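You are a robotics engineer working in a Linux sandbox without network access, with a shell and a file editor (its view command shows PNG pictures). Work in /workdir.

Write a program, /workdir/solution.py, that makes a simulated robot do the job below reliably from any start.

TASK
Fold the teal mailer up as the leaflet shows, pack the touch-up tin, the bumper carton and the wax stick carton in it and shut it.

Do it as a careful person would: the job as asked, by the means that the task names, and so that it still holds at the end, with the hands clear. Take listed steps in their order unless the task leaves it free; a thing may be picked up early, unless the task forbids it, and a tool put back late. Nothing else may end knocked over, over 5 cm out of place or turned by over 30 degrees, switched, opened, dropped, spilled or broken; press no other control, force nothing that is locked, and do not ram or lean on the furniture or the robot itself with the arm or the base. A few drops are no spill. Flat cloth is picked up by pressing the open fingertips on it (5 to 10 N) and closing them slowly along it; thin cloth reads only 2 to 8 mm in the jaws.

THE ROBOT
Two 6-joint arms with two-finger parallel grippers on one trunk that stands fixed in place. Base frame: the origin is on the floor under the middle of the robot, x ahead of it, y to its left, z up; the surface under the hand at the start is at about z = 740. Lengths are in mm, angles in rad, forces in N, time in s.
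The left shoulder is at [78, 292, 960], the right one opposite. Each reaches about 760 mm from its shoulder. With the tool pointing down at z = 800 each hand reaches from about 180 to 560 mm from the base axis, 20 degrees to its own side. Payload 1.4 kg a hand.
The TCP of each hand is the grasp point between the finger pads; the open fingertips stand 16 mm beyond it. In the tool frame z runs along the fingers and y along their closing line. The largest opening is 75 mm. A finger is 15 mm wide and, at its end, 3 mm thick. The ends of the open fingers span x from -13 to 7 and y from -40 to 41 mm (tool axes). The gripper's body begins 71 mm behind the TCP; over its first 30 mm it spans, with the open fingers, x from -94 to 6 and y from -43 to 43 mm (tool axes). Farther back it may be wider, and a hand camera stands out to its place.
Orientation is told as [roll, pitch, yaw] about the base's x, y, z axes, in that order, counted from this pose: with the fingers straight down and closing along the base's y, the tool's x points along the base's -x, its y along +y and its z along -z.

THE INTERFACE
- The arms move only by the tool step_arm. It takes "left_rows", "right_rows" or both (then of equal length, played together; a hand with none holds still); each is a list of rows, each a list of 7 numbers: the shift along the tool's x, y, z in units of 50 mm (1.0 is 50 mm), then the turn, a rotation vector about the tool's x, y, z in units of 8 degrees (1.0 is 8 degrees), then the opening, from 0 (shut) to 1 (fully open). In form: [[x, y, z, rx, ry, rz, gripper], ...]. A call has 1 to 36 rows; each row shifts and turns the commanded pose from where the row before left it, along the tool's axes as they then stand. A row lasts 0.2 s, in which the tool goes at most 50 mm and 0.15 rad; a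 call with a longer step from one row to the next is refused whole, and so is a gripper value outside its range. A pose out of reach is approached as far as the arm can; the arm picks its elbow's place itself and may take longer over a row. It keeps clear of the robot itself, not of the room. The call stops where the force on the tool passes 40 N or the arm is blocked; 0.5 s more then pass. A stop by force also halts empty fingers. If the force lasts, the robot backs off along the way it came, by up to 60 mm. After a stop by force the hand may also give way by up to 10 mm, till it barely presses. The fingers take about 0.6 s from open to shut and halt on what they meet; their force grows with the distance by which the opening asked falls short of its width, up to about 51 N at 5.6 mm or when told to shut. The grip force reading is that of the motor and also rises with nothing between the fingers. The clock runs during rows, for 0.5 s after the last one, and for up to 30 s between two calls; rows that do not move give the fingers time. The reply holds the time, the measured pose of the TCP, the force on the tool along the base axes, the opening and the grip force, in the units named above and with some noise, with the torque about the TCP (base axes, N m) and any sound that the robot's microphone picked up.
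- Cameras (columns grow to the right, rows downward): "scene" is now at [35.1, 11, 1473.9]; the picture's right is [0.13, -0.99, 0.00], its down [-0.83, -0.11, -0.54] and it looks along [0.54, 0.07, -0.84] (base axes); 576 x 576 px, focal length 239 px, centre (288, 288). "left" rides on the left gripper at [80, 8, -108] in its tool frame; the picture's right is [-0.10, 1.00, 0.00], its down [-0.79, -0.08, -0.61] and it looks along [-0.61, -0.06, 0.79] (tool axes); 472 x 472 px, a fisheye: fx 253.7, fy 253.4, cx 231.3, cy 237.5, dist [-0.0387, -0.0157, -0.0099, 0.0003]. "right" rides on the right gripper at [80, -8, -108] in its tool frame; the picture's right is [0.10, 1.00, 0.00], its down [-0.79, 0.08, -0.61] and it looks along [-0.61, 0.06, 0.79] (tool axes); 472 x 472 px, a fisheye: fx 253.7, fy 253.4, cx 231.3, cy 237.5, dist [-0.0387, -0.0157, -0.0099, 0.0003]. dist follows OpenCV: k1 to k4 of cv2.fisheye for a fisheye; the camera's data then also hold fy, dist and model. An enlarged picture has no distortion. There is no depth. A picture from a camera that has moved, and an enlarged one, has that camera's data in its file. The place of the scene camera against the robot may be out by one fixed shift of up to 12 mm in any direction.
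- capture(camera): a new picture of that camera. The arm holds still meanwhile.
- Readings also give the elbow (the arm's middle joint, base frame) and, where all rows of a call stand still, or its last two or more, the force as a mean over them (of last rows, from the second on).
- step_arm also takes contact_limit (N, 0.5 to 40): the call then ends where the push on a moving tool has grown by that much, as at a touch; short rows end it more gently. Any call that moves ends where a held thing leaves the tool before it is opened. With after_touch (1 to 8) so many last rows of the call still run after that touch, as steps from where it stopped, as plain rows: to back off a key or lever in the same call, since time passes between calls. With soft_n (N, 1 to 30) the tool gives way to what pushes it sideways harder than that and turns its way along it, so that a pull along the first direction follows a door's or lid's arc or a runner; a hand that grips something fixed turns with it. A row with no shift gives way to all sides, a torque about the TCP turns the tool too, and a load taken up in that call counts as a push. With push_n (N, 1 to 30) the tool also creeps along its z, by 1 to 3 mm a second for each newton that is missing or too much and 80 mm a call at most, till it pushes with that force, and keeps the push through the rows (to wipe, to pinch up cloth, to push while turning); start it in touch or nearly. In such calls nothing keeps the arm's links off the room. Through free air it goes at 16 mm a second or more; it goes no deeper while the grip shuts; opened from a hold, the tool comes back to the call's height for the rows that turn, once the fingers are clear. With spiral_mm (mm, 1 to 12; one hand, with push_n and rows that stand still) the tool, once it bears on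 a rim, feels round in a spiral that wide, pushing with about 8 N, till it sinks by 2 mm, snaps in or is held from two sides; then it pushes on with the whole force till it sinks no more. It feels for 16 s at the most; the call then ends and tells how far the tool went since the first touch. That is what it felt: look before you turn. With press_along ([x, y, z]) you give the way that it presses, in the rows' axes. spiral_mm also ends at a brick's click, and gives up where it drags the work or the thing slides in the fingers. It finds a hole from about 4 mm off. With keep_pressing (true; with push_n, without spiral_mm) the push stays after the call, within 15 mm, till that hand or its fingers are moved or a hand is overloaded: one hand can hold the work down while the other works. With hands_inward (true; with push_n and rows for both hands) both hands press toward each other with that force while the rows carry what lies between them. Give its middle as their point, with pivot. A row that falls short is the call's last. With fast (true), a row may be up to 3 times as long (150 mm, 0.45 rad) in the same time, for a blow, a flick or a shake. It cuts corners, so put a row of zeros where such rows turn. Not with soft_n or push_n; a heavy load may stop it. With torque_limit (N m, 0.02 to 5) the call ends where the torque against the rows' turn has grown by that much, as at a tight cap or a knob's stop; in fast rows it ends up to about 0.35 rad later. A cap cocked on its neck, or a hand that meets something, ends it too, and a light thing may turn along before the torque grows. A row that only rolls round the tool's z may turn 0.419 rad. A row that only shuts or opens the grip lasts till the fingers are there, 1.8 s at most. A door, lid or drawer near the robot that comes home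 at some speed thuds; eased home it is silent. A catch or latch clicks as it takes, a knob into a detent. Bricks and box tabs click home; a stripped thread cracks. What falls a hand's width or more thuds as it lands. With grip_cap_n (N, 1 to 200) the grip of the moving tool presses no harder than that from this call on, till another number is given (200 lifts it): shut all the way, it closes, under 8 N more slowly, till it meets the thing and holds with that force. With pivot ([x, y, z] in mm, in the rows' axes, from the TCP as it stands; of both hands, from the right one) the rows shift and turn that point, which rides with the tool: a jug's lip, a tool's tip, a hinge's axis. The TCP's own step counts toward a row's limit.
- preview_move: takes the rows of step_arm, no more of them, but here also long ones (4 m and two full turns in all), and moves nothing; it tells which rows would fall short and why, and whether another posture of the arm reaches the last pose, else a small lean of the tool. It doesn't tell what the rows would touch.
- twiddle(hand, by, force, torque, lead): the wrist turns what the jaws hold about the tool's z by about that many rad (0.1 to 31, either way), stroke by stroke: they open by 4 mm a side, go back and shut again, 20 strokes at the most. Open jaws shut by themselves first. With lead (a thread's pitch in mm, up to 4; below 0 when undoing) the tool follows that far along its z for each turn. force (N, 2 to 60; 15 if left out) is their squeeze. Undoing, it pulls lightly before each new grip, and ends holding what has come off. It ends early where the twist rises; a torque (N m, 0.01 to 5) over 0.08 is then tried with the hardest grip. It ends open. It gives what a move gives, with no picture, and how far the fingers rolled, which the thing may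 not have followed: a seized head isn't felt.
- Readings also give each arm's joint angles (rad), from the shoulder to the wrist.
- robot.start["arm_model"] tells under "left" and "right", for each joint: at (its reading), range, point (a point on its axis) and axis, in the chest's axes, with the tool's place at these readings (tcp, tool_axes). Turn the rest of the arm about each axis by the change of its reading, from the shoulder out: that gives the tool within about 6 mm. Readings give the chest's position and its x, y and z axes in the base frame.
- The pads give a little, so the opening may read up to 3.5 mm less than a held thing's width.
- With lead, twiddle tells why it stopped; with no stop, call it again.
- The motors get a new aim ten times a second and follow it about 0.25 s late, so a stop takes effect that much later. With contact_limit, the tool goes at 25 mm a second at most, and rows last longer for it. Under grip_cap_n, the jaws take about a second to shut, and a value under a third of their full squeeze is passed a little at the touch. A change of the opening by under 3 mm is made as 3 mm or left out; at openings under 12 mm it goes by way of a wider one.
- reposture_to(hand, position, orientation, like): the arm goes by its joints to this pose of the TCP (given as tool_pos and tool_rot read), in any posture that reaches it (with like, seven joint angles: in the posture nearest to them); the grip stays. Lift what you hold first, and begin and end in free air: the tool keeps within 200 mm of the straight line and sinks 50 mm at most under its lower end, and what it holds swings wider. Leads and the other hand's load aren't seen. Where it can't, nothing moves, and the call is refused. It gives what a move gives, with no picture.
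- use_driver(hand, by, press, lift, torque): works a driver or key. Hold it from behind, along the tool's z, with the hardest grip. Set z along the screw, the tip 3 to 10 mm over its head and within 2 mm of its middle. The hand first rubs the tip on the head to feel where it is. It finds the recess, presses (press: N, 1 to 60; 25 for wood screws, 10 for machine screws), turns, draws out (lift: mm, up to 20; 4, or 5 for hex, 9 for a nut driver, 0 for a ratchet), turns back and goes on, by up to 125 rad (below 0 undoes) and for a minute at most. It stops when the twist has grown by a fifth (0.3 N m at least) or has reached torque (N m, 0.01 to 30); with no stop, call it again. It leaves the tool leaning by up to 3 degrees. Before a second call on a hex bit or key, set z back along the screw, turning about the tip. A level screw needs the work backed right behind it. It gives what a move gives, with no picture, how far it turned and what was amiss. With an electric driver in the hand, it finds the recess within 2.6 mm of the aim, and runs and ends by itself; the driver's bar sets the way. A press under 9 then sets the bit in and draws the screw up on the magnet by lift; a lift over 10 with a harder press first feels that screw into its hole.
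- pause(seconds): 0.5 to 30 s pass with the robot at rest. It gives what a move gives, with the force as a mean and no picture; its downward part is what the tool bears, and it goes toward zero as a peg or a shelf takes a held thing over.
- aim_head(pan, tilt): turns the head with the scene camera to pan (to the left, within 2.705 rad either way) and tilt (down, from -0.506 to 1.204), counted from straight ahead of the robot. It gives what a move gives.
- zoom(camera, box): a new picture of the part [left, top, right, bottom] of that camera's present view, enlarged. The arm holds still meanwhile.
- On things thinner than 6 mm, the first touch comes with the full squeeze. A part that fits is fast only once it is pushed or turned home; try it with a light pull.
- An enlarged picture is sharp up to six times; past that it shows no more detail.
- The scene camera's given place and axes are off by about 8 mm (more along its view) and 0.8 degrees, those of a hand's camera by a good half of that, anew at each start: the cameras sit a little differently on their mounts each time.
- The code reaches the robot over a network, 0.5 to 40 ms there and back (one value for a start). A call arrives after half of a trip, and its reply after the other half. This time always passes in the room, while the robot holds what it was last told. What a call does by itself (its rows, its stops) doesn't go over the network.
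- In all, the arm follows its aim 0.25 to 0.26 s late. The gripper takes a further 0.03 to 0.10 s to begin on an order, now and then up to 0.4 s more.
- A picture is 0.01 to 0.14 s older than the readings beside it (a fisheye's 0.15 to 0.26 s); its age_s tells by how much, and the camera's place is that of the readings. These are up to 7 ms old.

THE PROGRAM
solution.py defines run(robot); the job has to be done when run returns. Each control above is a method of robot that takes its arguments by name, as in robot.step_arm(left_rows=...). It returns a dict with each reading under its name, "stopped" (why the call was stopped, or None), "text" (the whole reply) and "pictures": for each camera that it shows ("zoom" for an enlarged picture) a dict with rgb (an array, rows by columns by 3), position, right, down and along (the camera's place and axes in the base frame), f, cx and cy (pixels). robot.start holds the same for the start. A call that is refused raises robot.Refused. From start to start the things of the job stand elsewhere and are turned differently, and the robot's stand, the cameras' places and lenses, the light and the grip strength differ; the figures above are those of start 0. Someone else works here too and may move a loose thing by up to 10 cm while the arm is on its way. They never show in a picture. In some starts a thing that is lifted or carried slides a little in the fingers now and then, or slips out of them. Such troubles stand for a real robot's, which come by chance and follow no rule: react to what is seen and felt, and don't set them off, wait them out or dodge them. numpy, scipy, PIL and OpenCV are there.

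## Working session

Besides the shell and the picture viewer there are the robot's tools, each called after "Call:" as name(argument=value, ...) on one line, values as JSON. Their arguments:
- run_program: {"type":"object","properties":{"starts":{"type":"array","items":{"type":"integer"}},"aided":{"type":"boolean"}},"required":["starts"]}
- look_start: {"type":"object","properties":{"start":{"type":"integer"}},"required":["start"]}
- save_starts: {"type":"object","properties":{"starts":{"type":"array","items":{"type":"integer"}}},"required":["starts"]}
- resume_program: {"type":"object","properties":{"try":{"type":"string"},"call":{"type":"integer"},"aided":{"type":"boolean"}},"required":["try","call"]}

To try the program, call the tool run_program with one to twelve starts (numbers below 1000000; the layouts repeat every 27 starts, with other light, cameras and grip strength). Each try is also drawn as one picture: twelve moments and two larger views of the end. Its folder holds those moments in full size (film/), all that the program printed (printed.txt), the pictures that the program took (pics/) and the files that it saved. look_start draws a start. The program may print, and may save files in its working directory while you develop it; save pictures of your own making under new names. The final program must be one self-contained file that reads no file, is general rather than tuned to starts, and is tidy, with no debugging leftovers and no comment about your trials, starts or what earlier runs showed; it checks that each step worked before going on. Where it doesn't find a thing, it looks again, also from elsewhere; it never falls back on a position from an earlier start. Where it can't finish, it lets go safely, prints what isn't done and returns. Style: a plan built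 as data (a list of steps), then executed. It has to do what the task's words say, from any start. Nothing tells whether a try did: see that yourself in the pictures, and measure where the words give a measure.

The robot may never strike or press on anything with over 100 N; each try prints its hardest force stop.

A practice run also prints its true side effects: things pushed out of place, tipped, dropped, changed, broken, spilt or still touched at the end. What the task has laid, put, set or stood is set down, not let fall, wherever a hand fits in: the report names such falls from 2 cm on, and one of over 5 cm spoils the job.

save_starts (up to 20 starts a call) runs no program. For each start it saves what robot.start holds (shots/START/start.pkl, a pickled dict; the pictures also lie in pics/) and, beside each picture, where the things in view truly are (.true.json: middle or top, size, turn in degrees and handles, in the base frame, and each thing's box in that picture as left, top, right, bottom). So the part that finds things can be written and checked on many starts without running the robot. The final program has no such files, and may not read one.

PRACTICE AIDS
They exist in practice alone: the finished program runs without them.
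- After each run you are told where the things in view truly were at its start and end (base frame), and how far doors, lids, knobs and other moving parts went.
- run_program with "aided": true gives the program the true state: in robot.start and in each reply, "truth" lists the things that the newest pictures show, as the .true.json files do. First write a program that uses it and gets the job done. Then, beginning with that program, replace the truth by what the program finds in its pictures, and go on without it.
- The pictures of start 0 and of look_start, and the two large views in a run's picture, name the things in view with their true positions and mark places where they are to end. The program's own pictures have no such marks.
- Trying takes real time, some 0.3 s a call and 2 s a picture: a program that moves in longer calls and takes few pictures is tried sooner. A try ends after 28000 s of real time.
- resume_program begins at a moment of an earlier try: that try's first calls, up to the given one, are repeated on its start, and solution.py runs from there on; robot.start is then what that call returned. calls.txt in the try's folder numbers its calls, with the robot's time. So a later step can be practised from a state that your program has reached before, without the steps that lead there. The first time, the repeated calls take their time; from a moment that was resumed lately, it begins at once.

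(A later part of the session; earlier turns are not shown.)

```bash
cd /workdir; cat src/5_folding.py
```

```text
# ---- Holding the mailer ----

READY = Way((230, -30, 190), aim(300, 30, 180))
ASIDE = Way((430, 210, 210), aim(270, 10, 60))  # over the desk, out of the head camera's way


class Anchor:
    """A hand that presses the mailer onto the table. Spreading its fingers props the walls up from inside."""

    def __init__(self, hand, at, R, gap, force=22, approach=90, spread=None, level=0):
        self.hand, self.at, self.R, self.gap = hand, at, R, gap
        self.force, self.approach, self.spread, self.level = force, approach, spread, level

    def over(self, height, back=0, **more):
        return Way(vec(*self.at, self.level + height) - back * self.R[:, 2], self.R, **more)

    def pressing(self, share=1, against=(0, 0, 0)):
        return self.over(2, force=(.4 * against[0], -.4 * against[1], -self.force * share))

    def take(self, bot):
        bot.go(self.hand, self.over(0, self.approach, gap=self.gap), settle=2)
        bot.look(self.hand)
        bot.go(self.hand, self.over(0, 25), settle=2)
        bot.observe(self.hand, bot.view(self.hand), moved=1)
        bot.go(self.hand, self.over(3, 6, step=8), settle=0, trim=2 * (self.level > 0))
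        if self.spread:
            bot.go(self.hand, self.over(8, gap=self.spread, step=2), settle=2, trim=1)
            bot.angles.update({wall: min(bot.angles[wall], 85) for wall in ('front', 'back')})
        bot.go(self.hand, self.over(2, step=3), *[self.pressing(t * t) for t in sweep(.2, 1, 8)])

    def release(self, bot):
        bot.go(self.hand, *[self.pressing(t * t) for t in np.linspace(.8, .2, 5)], self.over(6),
               self.over(10, gap=self.gap, step=2), self.over(0, self.approach))


def tuck_way(bot, gap, back=0, down=0, step=25, **creases):
    """The fingers round the tuck flap."""
    X = fold({**bot.angles, **creases})['tuck']
    y, z = X[:3, 2], -X[:3, :3] @ (*cos_sin(50), 0)
    return Way(apply(X, (50, 251, 0)) - back * z, np.c_[np.cross(y, z), y, z], gap, (0, 0, -down),
               creases=creases, step=step)


class LidHold:
    """A hand that takes the upright tuck flap between its fingers and bears down on it."""

    def __init__(self, hand):
        self.hand = hand

    def take(self, bot):
        bot.go(self.hand, Way((150, -70, 170), aim(325, 28, 150), 50), settle=2)
        bot.look(self.hand, {'lid': 3, 'tuck': 3}, moved=3)
        bot.go(self.hand, tuck_way(bot, 50, 120), tuck_way(bot, 50), tuck_way(bot, 14), trim=3)
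        bot.go(self.hand, tuck_way(bot, 0), settle=4)
        if bot.arms[self.hand].gap < .5:
            raise Trouble('the tuck flap is not between the fingers')
        bot.go(self.hand, tuck_way(bot, 0, down=3), tuck_way(bot, 0, down=6))

    def release(self, bot):
        bot.go(self.hand, tuck_way(bot, 0), tuck_way(bot, 20), tuck_way(bot, 40), tuck_way(bot, 40, 110))


def braced(bot, hand, *ways, **how):
    """Moves a hand while the one that holds the mailer down pushes back against it."""
    bot.move({hand: ways, bot.hold.hand: [bot.hold.pressing(against=way.force) for way in ways]}, **how)


def firmly(bot, hand, ways, extra=(0, 0, 0)):
    """Goes through waypoints one by one, leaning harder on whatever holds the hand back; gives that extra force."""
    for way in ways:
        way.force = way.force + extra
        braced(bot, hand, way, settle=0)
        if norm(bot.miss(hand)) > 20:
            raise Trouble('the card does not give way')
        extra = np.clip(extra - .15 * bot.miss(hand), -5, 5)
    return extra


# ---- Raising the walls ----

EDGES = {'wing': (152.5, 186, 0), 'inner': (247.5, -5, 0)}


def edge_height(bot, hand, panel):
    return apply(bot.shape(hand, panel), EDGES[panel])[2] - HALF_CARD


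def lift_edge(bot, hand, panel, goal, top, tilt=0):
    """Bends a flat wing or inner wall up to the angle `top`, and further, until its edge rests `goal` over the table.

    The inner face of an open finger bears on the edge and keeps pushing along the panel while it swings up.
    """
    edge, loose = vec(*EDGES[panel]), {panel: 12}
    radius = edge[0] - (92.4 if panel == 'wing' else 177.2)
    bending = 1.05 * np.ptp(CORNERS[f'right {panel}'][:, 1]) / radius  # the force at which the crease gives
    moved = 2

    def way(angle, beyond=0, above=0, push=0, bend=0, down=0, deep=0, **more):
        c, s = cos_sin(angle)
        along, across = vec(c, 0, s), vec(-s, 0, c)
        at = edge + (-radius, 0, above - 1 + min(angle / 5, 2)) + (radius + beyond) * along
        R = aim(270, 8 + deep, 180) @ turn('y', -np.interp(angle, (10, 40), (0, tilt)))
        gap = np.interp(angle, (20, 60), (OPEN, 55))
        return Way(at, R, gap, bend * across - push * along - (0, 0, down), (3, -gap / 2, 16 - deep), **more)

    bot.go(hand, way(0, 9, 90))
    for _ in range(6):
        bot.go(hand, way(0, 12, 19 + edge_height(bot, hand, panel)), settle=2)
        bot.look(hand, loose if panel == 'wing' else {**loose, 'outer': 3, 'top': 3}, moved)
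        height, moved = edge_height(bot, hand, panel), 2
        if height > goal:
            bot.go(hand, way(0, 20, 100))
            return
        now = max(math.asin(height / radius) / DEG, 0)
        down, deep = (4, 0) if now < 3 else (0, min(height, 9))
        push = 8 if deep < 5 else 5
        bot.go(hand, way(now, 7, 8, deep=deep, step=7), way(now, 7, down=down / 2, deep=deep, step=3),
               way(now, 7, down=down, deep=deep), trim=0 if down else 2)
        braced(bot, hand, *[way(now, 7 - 7 * t, 0, (push + .75 * down) * t, 0, down, deep) for t in sweep(0, 1, 8)])
        braced(bot, hand, way(now, 0, 0, push + down / 2, 0, down / 2, deep), way(now, 0, 0, push, 0, down / 4, deep),
               settle=0)
        for low, high in itertools.pairwise(np.linspace(now, top, math.ceil((top - now) / 24) + 1)):
            braced(bot, hand, *[way(a, 0, 0, push, bending * min((a - now) / 15, 1), 0, deep, step=4, creases={panel: a})
                                for a in sweep(low, high, 4)], settle=0)
            if bot.miss(hand)[::2] @ cos_sin(high) < -18:  # the finger has slipped over the edge
                moved = 5
                break
        else:
            bot.wait(2)
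            top += 4
        braced(bot, hand, way(high, 0, 0, 4, bending, deep=deep), way(high, deep=deep),
               way(high, 10 + deep, deep=deep, step=8),
               way(high / 2, 14 + deep, deep=deep, creases={panel: max(now, (high - 12) / 2)}))
    raise Trouble('the edge would not come up')


def wing_way(back, out=24, below=0, gap=0, force=0, base=0, wing=33, **more):
    """The fingers round the lid's raised wing; `base` is how far the base stands up from the front crease."""
    give, crease = min(back / 3, 5), vec(0, -56.4, HALF_CARD)
    X = pose(turn('x', base), crease) @ pose(p=-crease)
    X = X @ fold({'back': back - give, 'lid': give, 'right wing': wing})['right wing']
    y, z = X[:3, 2], -X[:3, :3] @ (*cos_sin(np.interp(back + base, (0, 30, 100), (-15, 5, 45))), 0)
    return Way(apply(X, (92.4 + out, 186, -HALF_CARD - below)), np.c_[np.cross(y, z), y, z], gap, y * force,
               (3, -max(gap, 3) / 2, 16), **more)


def take_wing(bot, hand):
    """Slips a finger under the raised wing and pinches it lightly."""
    back = bot.angles['back']
    bot.go(hand, wing_way(back, 110, 0, 40, wing=45), wing_way(back, 85, 14, 40), settle=2)
    bot.look(hand, {'wing': 8, 'back': 6} if back > 5 else {'wing': 8})
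    back = bot.angles['back'] + bot.angles['lid']
    room, droop = min(back / 3, 10), 60 * math.sin(max(33 - bot.angle(hand, 'wing'), 0) * DEG)
    bot.go(hand, wing_way(back, 66, 7 + room + droop, 40, step=8), wing_way(back, 40, 6 + room, 40, step=6),
           *[wing_way(back, 24, 3 + room * t, gap, step=4) for t, gap in ((1, 40), (.6, 26), (.1, 12))])
    bot.go(hand, wing_way(back), settle=6, grip_cap_n=12)
    if bot.arms[hand].gap < 1:
        raise Trouble('the wing is not between the fingers')


def leave_wing(bot, hand, back, base=0):
    bot.go(hand, wing_way(back, 24, 6, 20, base=base), wing_way(back, 24, 12, 36, base=base), settle=2, grip_cap_n=200)
    bot.go(hand, wing_way(back, 100, 14, 40, base=base, creases={'wing': 32}), settle=2)


def raise_back(bot, hand, top=104):
    """Swings the lid and the back wall up by a wing of the lid."""
    take_wing(bot, hand)
    bot.go(hand, *[wing_way(a, force=2, step=10, creases={'back': a, 'wing': 33})
                   for a in sweep(bot.angles['back'], top, 15)])
    bot.wait(3)
    bot.go(hand, *[wing_way(a, creases={'back': a}) for a in sweep(top, .47 * top, 5)])
    leave_wing(bot, hand, .47 * top)
    bot.look(hand, {'back': 10, 'lid': 6, 'wing': 8})


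def raise_front(bot, hand, top=60):
    """Swings the rest of the blank up round the front wall, which is held flat; laid down again, that stands up."""
    take_wing(bot, hand)
    back, rest = bot.angles['back'], .4 * top
    for low, high in ((0, 25), (25, top)):
        bot.go(hand, *[wing_way(back - min(a / 3, 6), force=1.5, base=a, step=10) for a in sweep(low, high, 6)])
    bot.wait(4)
    bot.go(hand, *[wing_way(back + 4, base=a) for a in sweep(top, rest, 3)])
    leave_wing(bot, hand, back + 4, rest)
    bot.hold.release(bot)
    bot.hold, bot.angles['front'] = None, rest
    bot.look(OTHER[hand], {'front': 10, 'back': 6}, moved=6)


def back_way(angle, clear=0, u=78, **more):
    """A shut finger behind the lid, when the back wall has this angle."""
    radius, (c, s), off = np.interp(angle, (0, 40, 120, 150), (128, 120, 120, 105)), cos_sin(angle), clear + 5
    yaw = np.interp(angle, (0, 15, 50, 90, 150), (-22, -18, -5, 5, 0))
    return Way((u, 56.5 + radius * c + off * s, max(5, radius * s - off * c)), turn('z', yaw) @ aim(270, 56, 180), 0, **more)


def press_wall(bot, hand, wall, u, R):
    """Presses a wall that lies folded over the base down hard, so that its crease sets at a right angle."""
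    sign = 1 if wall == 'back' else -1

    def way(angle, force):
        c, s = cos_sin(angle)
        return Way((u, sign * (56.4 + 57 * c + 4.5 * s), 57 * s - 4.5 * c), R, 0, (0, -sign * min(.6 * force, 4), -force))

    def reached():
        _, v, z = bot.where(hand)
        return math.atan2(z - HALF_CARD - 3, sign * v - 56.4) / DEG

    bot.go(hand, *map(way, np.linspace(141, 150, 12), np.linspace(3, 23, 12)), settle=10)
    for force in (25.5, 26.5, 28, 30):
        bot.go(hand, way(152, force), settle=12)
        if reached() > 165:
            break
    bot.wait(3)
    bot.angles.update({f'{h} {wall} ear': np.interp(reached(), (145, 154, 166), (0, -15, -41)) for h in HANDS})
    bot.go(hand, *[way(152, force * t) for t in (.8, .6, .4, .2)], way(145, 0))


def crease_back(bot, hand):
    """A shut finger bends the back wall over by the lid, then slides down onto the wall and presses it."""
    def way(angle, radius, u, R, force=0):
        c, s = cos_sin(angle)
        return Way((u, 56.5 + radius * c + 5 * s, radius * s - 5 * c), R, 0, (0, -s * force, c * force),
                   creases={'back': angle}, step=12)

    over = ((114, 115, 78, aim(295, 45, 195)), (131, 100, 62, aim(305, 30, 215)),
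            (139, 80, 48, aim(310, 18, 208)), (142, 60, 40, aim(310, 14, 205)))
    bot.go(hand, back_way(bot.angles['back'], 15, 200), back_way(bot.angles['back'], 15, 170), settle=2)
    bot.look(hand, {'back': 8})
    now = bot.angles['back']
    bot.go(hand, back_way(now, 15))
    bot.go(hand, *[back_way(a, creases={'back': a}) for a in sweep(now, 100, 5)])
    for angle, radius, u, R in over:
        bot.go(hand, way(angle, radius, u, R, 2 * (radius > 90)), settle=0)
    press_wall(bot, hand, 'back', u, R)
    bot.go(hand, *[way(angle - 5, *rest) for angle, *rest in over[::-1]], back_way(100, creases={'back': 96}),
           back_way(84), back_way(84, 0, 180), settle=2)
    bot.look(hand, {'back': 10, 'lid': 6, 'left back ear': 12, 'right back ear': 12})


def push_wing(bot, hand, out, goal):
    """Pushes on a wing of the lid from in front, `out` from its crease, until the creases have the angles `goal`."""
    def way(share, clear=0, aside=0, **more):
        creases = {name: now[name] + (angle - now[name]) * share for name, angle in goal.items()}
        at = apply(bot.shape(hand, 'wing', **creases), (92.4 + out, 186, HALF_CARD + 4 + clear))
        return Way(at + (aside, 0, 0), aim(350, 48, 112), 0, creases=creases, **more)

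    now = {name: bot.angle(hand, name) for name in goal}
    bot.go(hand, way(0, 25, 70), way(0, 22), settle=2)
    bot.look(hand, {'back': 4, 'lid': 3, 'wing': 6})
    now = {name: bot.angle(hand, name) for name in goal}
    bot.go(hand, way(0, 4), *[way(t, step=8) for t in sweep(0, 1, 4)], settle=5)
    bot.go(hand, way(.5, step=10), way(0, 15), settle=2)
    bot.angles.update(sided(hand, way(.7).creases))
    bot.look(hand, {'back': 8, 'lid': 5, 'wing': 12})


def crease_front(bot, hand, u=-20):
    """A shut finger takes the raised front wall by its edge, bends it over and presses it down."""
    def way(angle, clear=0, force=0, **more):
        (c, s), (cos, sin), off = cos_sin(angle), cos_sin(max(angle, 90)), clear + 4.5
        R = aim(350, np.interp(angle, (60, 140), (7, 22)), np.interp(angle, (60, 140), (90, 125)))
        at = u, -56.4 - 69 * c + 12 * cos - off * sin, max(69 * s - 12 * sin - off * cos, 4)
        return Way(at, R, 0, (0, force * s, force * c), **more)

    first = way(bot.angles['front'], 8)
    bot.go(hand, first.moved((0, 0, 90)), first.moved((0, 0, 30)), settle=2)
    bot.look(hand, {'front': 8})
    now = bot.angles['front']
    bot.go(hand, way(now, 8, step=8), way(now))
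    for low, high in ((now, 90), (90, 140)):
        if low < high:
            braced(bot, hand, *[way(a, force=3, step=10, creases={'front': a}) for a in sweep(low, high, 7)])
    press_wall(bot, hand, 'front', u, way(140).R)
    braced(bot, hand, *[way(a, creases={'front': max(a, 96)}) for a in sweep(145, 82, 5)])
    bot.go(hand, way(82, 5).moved((0, 0, 60)), settle=2)
    bot.look(hand, {'front': 8, 'left front ear': 12, 'right front ear': 12})


def straighten(bot, hand, wall):
    """Pushes the front or the back wall upright from outside; any further, and it would bar the inner wall's way."""
    def way(angle, clear=0, away=0, force=0, **more):
        if wall == 'back':
            return back_way(angle, clear, 78 + .9 * away, force=(0, -force, 0), **more)
        R, at = aim(270, 56, 180), vec(90, -77.5 - 69 * cos_sin(angle)[0] - clear, 49)
        return Way(at - away * R[:, 2], R, 0, (0, force, 0), **more)

    near, top = (100, 88) if wall == 'back' else (60, 87)
    bot.go(hand, way(bot.angles[wall], 14, 150), way(bot.angles[wall], 14, near), settle=2)
    bot.look(hand, {wall: 6})
    for _ in range(3):
        now = bot.angles[wall]
        if now > 86.5:
            break
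        bot.go(hand, way(now, 14), way(now, 3, step=6))
        firmly(bot, hand, [way(a, force=1, creases={wall: min(a, 88)}) for a in (*sweep(now, top, 3), top)])
        bot.go(hand, way(top), way(80, 10, step=6), way(80, 10, near), settle=2)
        bot.look(hand, {wall: 6})
        top += 88.5 - bot.angles[wall]
    bot.go(hand, way(80, 10, 150))


# ---- Ears, wings and side walls ----

Flap = namedtuple('Flap', 'crease v radii aims clear top force pushes_from loose')
LOW_AIMS = ((275, 58, 178), (270, 58, 172), (270, 58, 165), (275, 58, 170))
HIGH_AIMS = ((280, 58, 180), (272, 58, 148), (270, 56, 110), (270, 54, 100))
FLAPS = {'front ear': Flap(100, -78.4, (44, 33, 42), LOW_AIMS, 12, 155, 1.2, 100, {'front': 4}),
         'back ear': Flap(100, 85.4, (44, 33, 42), HIGH_AIMS, 12, 155, 1.2, 100, {'back': 4}),
         'wing': Flap(92.4, 186, (46, 38, 46), HIGH_AIMS, 14, 160, 2, 15, {'lid': 3})}


def fold_flap(bot, hand, name):
    """A shut finger sweeps an ear or a wing round its crease, far enough that it springs back to a right angle."""
    flap = FLAPS[name]

    def way(angle, clear=0, back=0, force=0, **more):
        X = bot.shape(hand, name, **{name: angle})
        R = aim(*[np.interp(angle, (0, 45, 90, 150), values) for values in zip(*flap.aims)])
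        off = HALF_CARD + 4 + clear + np.interp(angle, (-45, 0), (8, 0))
        at = apply(X, (flap.crease + np.interp(angle, (0, 90, 140), flap.radii), flap.v, -off))
        return Way(at - back * R[:, 2], R, 0, X[:3, 2] * force, **more)

    now = bot.angle(hand, name)
    bot.go(hand, way(now, flap.clear, 130), way(now, flap.clear, 55), settle=2)
    bot.look(hand, {name: 6, **flap.loose})
    now, rest = bot.angle(hand, name), .575 * flap.top
    bot.go(hand, way(now, 12, step=12))
    stops = [now] + [a for a in (min(now + 50, 50), 95) if a > now + 5] + [flap.top]
    for low, high in itertools.pairwise(stops):
        bot.go(hand, *[way(a, force=flap.force * (a > flap.pushes_from), step=8, creases={name: a})
                       for a in sweep(low, high, 5)])
    bot.wait(3)
    bot.go(hand, *[way(a, step=10, creases={name: max(a, rest)}) for a in sweep(flap.top, rest - 10, 5)],
           way(rest - 10, 6, 40), way(rest - 10, 6, 70), settle=2)
    bot.look(hand, {name: 10, **flap.loose})


def turn_side(bot, hand, v):
    """Raises a side wall; one finger then holds it up while the other turns the inner wall over the ears."""
    def creases(outer, bend):
        top = np.interp(bend, (40, 55, 125, 140), (8, 15, 80, 88))
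        return {'outer': outer, 'top': top, 'inner': bend - top}

    def point(outer, bend, along, off=0):
        return apply(bot.shape(hand, 'inner', **creases(outer, bend)), (179.2 + along, v, -HALF_CARD - off))

    def way(at, lean=57, gap=0, inward=0, down=0, **more):
        return Way(at, turn('y', lean) @ aim(270, 30, 90), gap, (-inward, 0, -down), (2, gap / 2, 16), **more)

    def rising(outer, along, gap, bend=40):
        inward, up = 2.5 * cos_sin(65 - outer)
        return way(point(outer, bend, along, 1), 57, gap, inward, -up, step=8, creases=creases(outer, bend))

    def turning(bend, along):
        at = point(90, bend, along)
        span = at - (104.8, v, min(np.interp(bend, (55, 125), (60, 54)), at[2]))  # from the finger on the outer wall
        inward, down = (np.interp(bend, (55, 90, 125, 150, 180), x) for x in ((6.5, 4.5, 2.5, 1, 0), (3, 7, 6.5, 4, 2)))
        return way(at, math.atan2(span[2], -span[0]) / DEG, norm(span) + np.interp(bend, (115, 137), (4, 0)),
                   inward, down, step=8, creases=creases(90, bend))

    def embracing(outer):
        at = apply(bot.shape(hand, 'outer', outer=outer), (157, v, -HALF_CARD))
        return way(at + turn('y', 57) @ (-OPEN, 0, 0), 57, OPEN, 2, step=8, creases={'outer': outer})

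    outer, bend = bot.angle(hand, 'outer'), bot.angle(hand, 'top') + bot.angle(hand, 'inner')
    rises = [rising(*x) for x in ((8, 12, 0), (20, 12, 0), (35, 12, 0), (50, 12, 0), (63, 12, 6), (74, 12, 16),
                                  (83, 12, 26, 48)) if x[0] > min(outer, 60) - 10]
    turns = [turning(*x) for x in ((55, 12), (70, 12), (81, 13), (92, 14), (103, 15), (114, 16), (125, 17), (135, 22),
                                   (139, 33), (140, 45), (141, 48), (153, 48), (163, 48)) if x[0] > min(bend, 125) - 10]
    if outer < 15:  # under the raised edge
        u, _, z = apply(bot.shape(hand, 'inner'), EDGES['inner'])
        bot.go(hand, way((290, v, 90)), way((275, v, 30), step=15), settle=2)
        bot.go(hand, way((max(u, 230) + 14, v, 7), step=5), way((max(u - z, 200), v, 6), step=6),
               way(point(0, 50, 30, 1), step=5), way(point(0, 50, 12, 1), step=5))
    else:  # up to a wall that has sprung half open
        if bend > 80:
            rises = [embracing(angle) for angle in np.linspace(outer - 8, 88, 5)]
        bot.go(hand, rises[0].moved((70, 0, 70)), rises[0].moved((45, 0, 0)), rises[0].moved((0, 0, 0), 6))
    firmly(bot, hand, turns, firmly(bot, hand, rises))


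def roll_side(bot, hand, v=-8):
    """Rolls a side wall over the ears, pinches its two layers and wipes down them until both tabs have clicked."""
    def way(z, gap, down=0, u=100, **more):
        return Way((u, v, z), aim(270, 30, 90), gap, (0, 0, -down), **more)

    if bot.angle(hand, 'outer') > 80 and bot.angle(hand, 'top') + bot.angle(hand, 'inner') > 150:
        bot.go(hand, way(110, 50).moved((0, -40, 0)), way(75, 50, u=92), way(28, 50, u=92, step=8))
    else:
        bot.clicks = 0
        turn_side(bot, hand, v)
    bot.go(hand, way(28, 20, u=98, step=3), way(30, 0), settle=8, grip_cap_n=28)
    for grip in (8, 11, 14):
        bot.go(hand, way(30, 14, step=3), settle=3, grip_cap_n=200)
        bot.go(hand, way(30, 0), settle=8, grip_cap_n=grip)
        for z, down in ((26, 5), (22, 10), (19, 14), (18, 17)):
            bot.go(hand, way(z, 0, down, step=2), settle=4)
            if bot.clicks > 1 or bot.where(hand)[2] < 17:
                break
        z = bot.where(hand)[2]
        bot.go(hand, *[way(z, 0, down * t) for t in (.75, .5, .25, 0)], settle=2)
        bot.go(hand, way(z, 16), settle=3)
        if bot.clicks > 1:
            bot.latched.add(hand)
            bot.angles.update(bot.fast())
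            break
    bot.go(hand, way(28, 24, u=99), settle=2, grip_cap_n=200)
    bot.go(hand, way(100, 24, u=99).moved((0, -40, 0)), settle=2)


# ---- Shutting the lid ----

ON_CREST = Anchor('left', (100, -25), aim(330, 45, 180), 0, force=12, level=72)


def straddle_way(bot, lid, tuck, gap=49, clear=0, force=(0, 0, 0), lean=36):
    """The open fingers astride the corner between lid and tuck flap; the deeper they sit, the more the flap bends."""
    X = fold({**bot.angles, 'lid': lid, 'tuck': tuck})
    R = turn('x', np.clip(lid - 15, -6, 34)) @ aim(0, np.interp(lid, (10, 55), (lean, 30)), 180)
    on_tuck, on_lid = (apply(X[name], (0, 235, -HALF_CARD - clear)) for name in ('tuck', 'lid'))
    along, normal, sign = X['tuck'][:3, 1], X['lid'][:3, 2], np.sign(R[1, 1])
    reach = (on_lid - on_tuck - sign * gap * R[:, 1]) @ normal / (along @ normal)
    return Way(on_tuck + reach * along, R, gap, force, (2, -sign * gap / 2, 16), {'lid': lid, 'tuck': tuck}, 6)


def lid_way(bot, lid, tilt=5, gap=70, force=0, clear=0):
    """The rear one of the open fingers on the lid."""
    X, R = fold({**bot.angles, 'lid': lid})['lid'], turn('x', tilt) @ aim(0, 28, 180)
    tip = 2, np.sign(R[1, 1]) * gap / 2, 16
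    return Way(apply(X, (0, 195, -HALF_CARD - clear)), R, gap, X[:3, 2] * force, tip, {'lid': lid}, 5)


def tucked_in(bot):
    """Whether the tuck flap's end lies behind the front wall."""
    _, v, z = apply(fold(bot.angles)['tuck'], (0, 298, 0))
    return v > -62 and z < 64


def over_box(bot, hand):
    return bot.where(hand)[0] < 60


def look_at_lid(bot, hand):
    """Looks at the lid and the tuck flap from the side, wherever they have sprung to."""
    bot.go(hand, Way((175, -45, 150), aim(340, 45, 170), 50), settle=2)
    bot.angles = rescan([bot.view(hand)], bot.mailer, bot.angles, ['lid'])
    if bot.angles['lid'] < 60:  # nothing holds the flap
        bot.angles['tuck'] = min(bot.angles['tuck'], 58)
    bot.look(hand, {'lid': 6, 'tuck': 10}, moved=5)


def straddle(bot, hand):
    """Comes down astride the bent tuck flap and bears on it."""
    over = straddle_way(bot, bot.angles['lid'], bot.angles['tuck'], 62, 8, lean=46)
    bot.go(hand, over.moved((150, 0, 45)), over.moved((0, 0, 32)), settle=2)
    bot.look(hand, {'lid': 5, 'tuck': 5})
    lid, tuck = bot.angles['lid'], bot.angles['tuck']
    bot.go(hand, straddle_way(bot, lid, tuck, 62, 8), straddle_way(bot, lid, tuck, 56, 3), trim=2)
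    bot.go(hand, straddle_way(bot, lid, tuck, 54, force=turn('x', lid) @ (0, 0, -4)), settle=2, grip_cap_n=12)
    bot.go(hand, straddle_way(bot, lid, tuck + 4, 52, force=turn('x', lid) @ (0, 1.5, -5)), settle=2)


def bend_tuck(bot, hand):
    """The hand that holds the tuck flap bends it, hands it to the other and then holds the box down by a side wall."""
    lid = max(bot.angles['lid'], 0) + 2
    for tuck in sweep(bot.angles['tuck'], np.clip(90 - lid, 66, 82), 4):
        way = tuck_way(bot, 0, down=5, step=8, lid=max(min(lid, 5), lid - 4), tuck=tuck)
        way.force[1] = .5
        bot.go(hand, way)
        if norm(bot.miss(hand)) > 22:
            raise Trouble('the tuck flap does not bend')
    straddle(bot, OTHER[hand])
    bot.go(hand, tuck_way(bot, 0), tuck_way(bot, 28), settle=3)
    out = tuck_way(bot, 28, 42, step=10)
    bot.go(hand, out, out.moved((75, 0, 10), 15), out.moved((130, 0, 30)), READY)
    bot.hold = ON_CREST
    bot.hold.take(bot)


def tuck_in(bot, hand, clearing=113):
    """Bends the tuck flap until it clears the front wall, and swings the lid down, with a look after each stage."""
    def way(lid, tuck):
        inward, forward = np.interp(tuck, (90, 110), (4, 2.5)), np.interp(tuck, (90, 110), (-1.5, 1.5))
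        return straddle_way(bot, lid, tuck, np.interp(tuck, (75, 90), (53, 49)),
                            force=turn('x', lid) @ (0, -forward, -inward))

    if not over_box(bot, hand):
        straddle(bot, hand)
    aimed, extra = clearing - 3, (0, 0, 0)
    for stage in range(12):
        seen = bot.observe(hand, bot.view(hand), {'lid': 5, 'tuck': 5}, enough=.25)
        lid, tuck = bot.angles['lid'], bot.angles['tuck']
        if seen and tucked_in(bot):
            break
        if not seen or tuck < np.interp(lid, (45, 62), (55, 100)):
            raise Trouble('the tuck flap has slipped from the fingers')
        if stage and tuck > 95:
            aimed += np.clip(.5 * (clearing - tuck), -4, 4)
        if tuck < clearing - 5:
            goal = min(aimed, tuck + 28)
            path = zip(sweep(lid, min(lid + 3, 52), 5), [*sweep(tuck, goal, 4), goal])
        else:
            path = [(angle, aimed) for angle in sweep(lid, lid + np.clip(62 - lid, 4, 15), 4)]
        extra = firmly(bot, hand, [way(*angles) for angles in path], extra)
    else:
        raise Trouble('the tuck flap would not go in')
    bot.go(hand, lid_way(bot, 66, 28, 54, 5), lid_way(bot, 70, 15, 70, 5), settle=2, grip_cap_n=200)
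    bot.angles['tuck'] = 106


def press_home(bot, hand):
    """A finger presses the lid shut; then both hands leave the box, to see that it stays so."""
    now = bot.angles['lid']
    if not over_box(bot, hand):
        over = lid_way(bot, now, clear=50)
        bot.go(hand, over.moved((120, 0, 20)), over.moved((0, 0, 0)), lid_way(bot, now, clear=5))
    for lid, force in ((max(now, 76), 5), (max(now, 84), 5), (90, 6), (92, 7)):
        bot.go(hand, lid_way(bot, lid, force=force), settle=3)
    bot.wait(3)
    bot.go(hand, lid_way(bot, 90, force=4), *[lid_way(bot, 90, clear=x) for x in (0, 10, 60)], settle=3)
    bot.angles['tuck'] = 88
    change_hold(bot, None)
    bot.wait(8)
    look_at_lid(bot, hand)
```

```bash
cd /workdir; cat src/7_plan.py
```

```text
# ---- The plan ----

Step = namedtuple('Step', 'stage name hold work done')


def bent(least, *creases):
    return lambda bot: all(bot.angles[name] >= least for name in creases)


def pressed(wall):
    """A wall that has been pressed hard enough stands nearly upright, and the table has bent its ears back."""
    return lambda bot: bot.angles[wall] >= 60 and bot.angles[f'right {wall} ear'] < -30


def edge_up(hand, panel, least):
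    return lambda bot: edge_height(bot, hand, panel) >= least


def at_site(bot):
    return close(bot.mailer, bot.site, 25, 8)


def either(*checks):
    return lambda bot: any(check(bot) for check in checks)


def side_steps(hand, hold):
    stage = f'{hand} side'
    return [Step(stage, f'lift the {hand} side off the table', hold, (lift_edge, hand, 'inner', 15, 49, 24),
                 either(edge_up(hand, 'inner', 13), bent(15, f'{hand} outer'))),
            Step(stage, f'roll the {hand} side wall and latch it', hold, (roll_side, hand), lambda bot: hand in bot.latched)]


ON_WING = Anchor('left', (105, 186), aim(270, 15, 90), 50)
ON_BASE = Anchor('left', (60, 0), aim(0, 27, 134), 0)
ON_FRONT = Anchor('left', (10, -72), aim(0, 24, 158), 0, force=20, approach=110)
ON_SIDE = Anchor('left', (210, 0), aim(270), 50)
ON_SIDE_HARD = Anchor('left', (174, 2), aim(0, 35, 180), 44, force=26, approach=110)
BETWEEN_WALLS = {hand: Anchor(hand, (50, 0), aim(0, 26, 180), 30, spread=OPEN) for hand in HANDS}
IN_BOX = {hand: Anchor(hand, (u, -18), aim(0, 17, 172), 0, approach=110) for hand, u in (('left', 55), ('right', 60))}
ON_TUCK = {hand: LidHold(hand) for hand in HANDS}
LIFT_LEFT, ROLL_LEFT = side_steps('left', IN_BOX['right'])

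PLAN = [
    Step('blank', 'find the mailer and the things', None, (locate,), lambda bot: bot.near_limit is not None),
    Step('blank', 'lay the blank square', None, (square_up,), lambda bot: bot.site is not None and at_site(bot)),
    Step('blank', 'lift a wing off the table', ON_WING, (lift_edge, 'right', 'wing', 20, 50), edge_up('right', 'wing', 19)),
    Step('blank', 'raise the back wall', ON_BASE, (raise_back, 'right'), bent(35, 'back')),
    Step('walls', 'slide the blank forward', None, (make_space,), at_site),
    Step('walls', 'raise the front wall', ON_FRONT, (raise_front, 'right'), bent(15, 'front')),
    Step('walls', 'crease the back wall', ON_SIDE, (crease_back, 'right'), pressed('back')),
    Step('walls', 'lean the lid back', ON_SIDE, (push_wing, 'right', 25, {'back': 72, 'wing': 20}),
         lambda bot: bot.angles['back'] < 88),
    Step('walls', 'crease the front wall', ON_SIDE_HARD, (crease_front, 'right'), pressed('front')),
    *[Step('left side', f'fold the {hand} {ear} in', BETWEEN_WALLS[OTHER[hand]], (fold_flap, hand, ear),
           bent(70, f'{hand} {ear}')) for hand in ('right', 'left') for ear in ('back ear', 'front ear')],
    LIFT_LEFT,
    Step('left side', 'stand the back wall upright', IN_BOX['right'], (straighten, 'left', 'back'), bent(84, 'back')),
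    Step('left side', 'stand the front wall upright', IN_BOX['right'], (straighten, 'left', 'front'), bent(84, 'front')),
    ROLL_LEFT,
    Step('right side', 'push the right wing out of the way', IN_BOX['left'],
         (push_wing, 'right', 45, {'wing': -32, 'lid': -6}), lambda bot: bot.angles['right wing'] < 15),
    *side_steps('right', IN_BOX['left']),
    Step('packing', 'find the things', None, (locate,), lambda bot: len(bot.items) + len(bot.packed) == len(SIZES)),
    *[Step('packing', f'pack the {name}', None, (pack, name), lambda bot, name=name: name in bot.packed) for name in BERTHS],
    *[Step('lid', f'fold the {hand} wing in', ON_TUCK[OTHER[hand]], (fold_flap, hand, 'wing'), bent(75, f'{hand} wing'))
      for hand in HANDS],
    Step('lid', 'bend the tuck flap', ON_TUCK['left'], (bend_tuck, 'left'), bent(60, 'tuck')),
    Step('lid', 'tuck the flap in', ON_CREST, (tuck_in, 'right'), tucked_in),
    Step('lid', 'press the lid shut', ON_CREST, (press_home, 'right'), bent(85, 'lid')),
]
TRIES = 4


def change_hold(bot, hold):
    """Ends the present hold, brings both hands to their sides of the mailer and takes the new hold."""
    if bot.hold:
        bot.go(OTHER[bot.hold.hand], READY, settle=0)
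        bot.hold.release(bot)
    if bot.site is not None and at_site(bot):
        bot.go('both', READY, settle=0)
    bot.hold = hold
    if hold:
        hold.take(bot)


def perform(bot, step):
    if step.hold is not bot.hold or step.hold is None:
        change_hold(bot, step.hold)
    work, *arguments = step.work
    work(bot, *arguments)
    if not step.done(bot):
        raise Trouble('it does not look right')


def withdraw(bot, hand):
    """Opens a pinch, and draws a hand that is low back along its fingers."""
    arm = bot.arms[hand]
    tip = inv(DESK) @ arm.now @ pose(p=TIP)
    at, R = tip[:3, 3] * mirror(hand), mirror(hand)[:, None] * tip[:3, :3] * (1, SIDE[hand], 1)
    if arm.gap > .5 and not (bot.carried and bot.carried.hand == hand):
        bot.go(hand, Way(at, R, arm.gap + 16 if arm.gap < 30 else OPEN), frame=DESK, settle=3, grip_cap_n=200)
    if at[2] < 260:
        bot.go(hand, Way(at - 40 * R[:, 2], R, step=8), Way(at - 110 * R[:, 2], R, step=15), frame=DESK)


def let_go(bot):
    """Frees both hands, the holding one last, and sets what is carried back where it came from."""
    holder, bot.hold = bot.hold and bot.hold.hand, None
    for hand in sorted(HANDS, key=lambda h: h == holder):
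        with contextlib.suppress(Trouble, bot.robot.Refused):
            withdraw(bot, hand)
    if bot.carried:
        hand, _, frame, lean = bot.carried
        with contextlib.suppress(Trouble, bot.robot.Refused):
            bot.go(hand, item_way(130, lean), frame=frame)
            set_down(bot, frame)
            withdraw(bot, hand)
    for hand in HANDS:
        with contextlib.suppress(Trouble, bot.robot.Refused):
            bot.go(hand, ASIDE, frame=DESK)
        with contextlib.suppress(bot.robot.Refused):
            bot.reposture(hand, ASIDE, DESK)


def recover(bot):
    """Lets go, looks at everything afresh and restores the room to work in."""
    let_go(bot)
    locate(bot, disturbed=bot.site is not None)
    if bot.site is not None and not bot.latched and not lies_flat(bot):
        clear(bot, [WORK_ZONE])
        if all(bot.angle(hand, 'outer') + bot.angle(hand, 'inner') < 25 for hand in HANDS):
            slide_to(bot, bot.site)
    if bot.angles['tuck'] > 15 or bot.angles['lid'] > 15 and len(bot.latched) == 2:
        change_hold(bot, None)
        look_at_lid(bot, 'right')


def execute(bot, plan):
    """Works through the plan and gives the steps that are left undone.

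    After trouble it goes back to the beginning of that stage, and passes over the steps whose checks still hold.
    """
    index, reached, failures, troubled = 0, -1, Counter(), False
    while index < len(plan):
        step = plan[index]
        try:
            if troubled:
                recover(bot)
                index, troubled = next(i for i, other in enumerate(plan) if other.stage == step.stage), False
                continue
            if index > reached or not step.done(bot):
                reached = max(reached, index)
                perform(bot, step)
            index += 1
        except (Trouble, bot.robot.Refused) as trouble:
            print(f'Trouble in the step "{step.name}": {trouble}.')
            failures[step.name] += 1
            troubled = True
            if failures[step.name] == TRIES:
                return plan[index:]
    return []


def run(robot):
    bot = Bot(robot)
    try:
        undone = execute(bot, PLAN)
    finally:
        let_go(bot)
    print('Not done: ' + '; '.join(step.name for step in undone) + '.' if undone else 'The mailer is packed and shut.')
```

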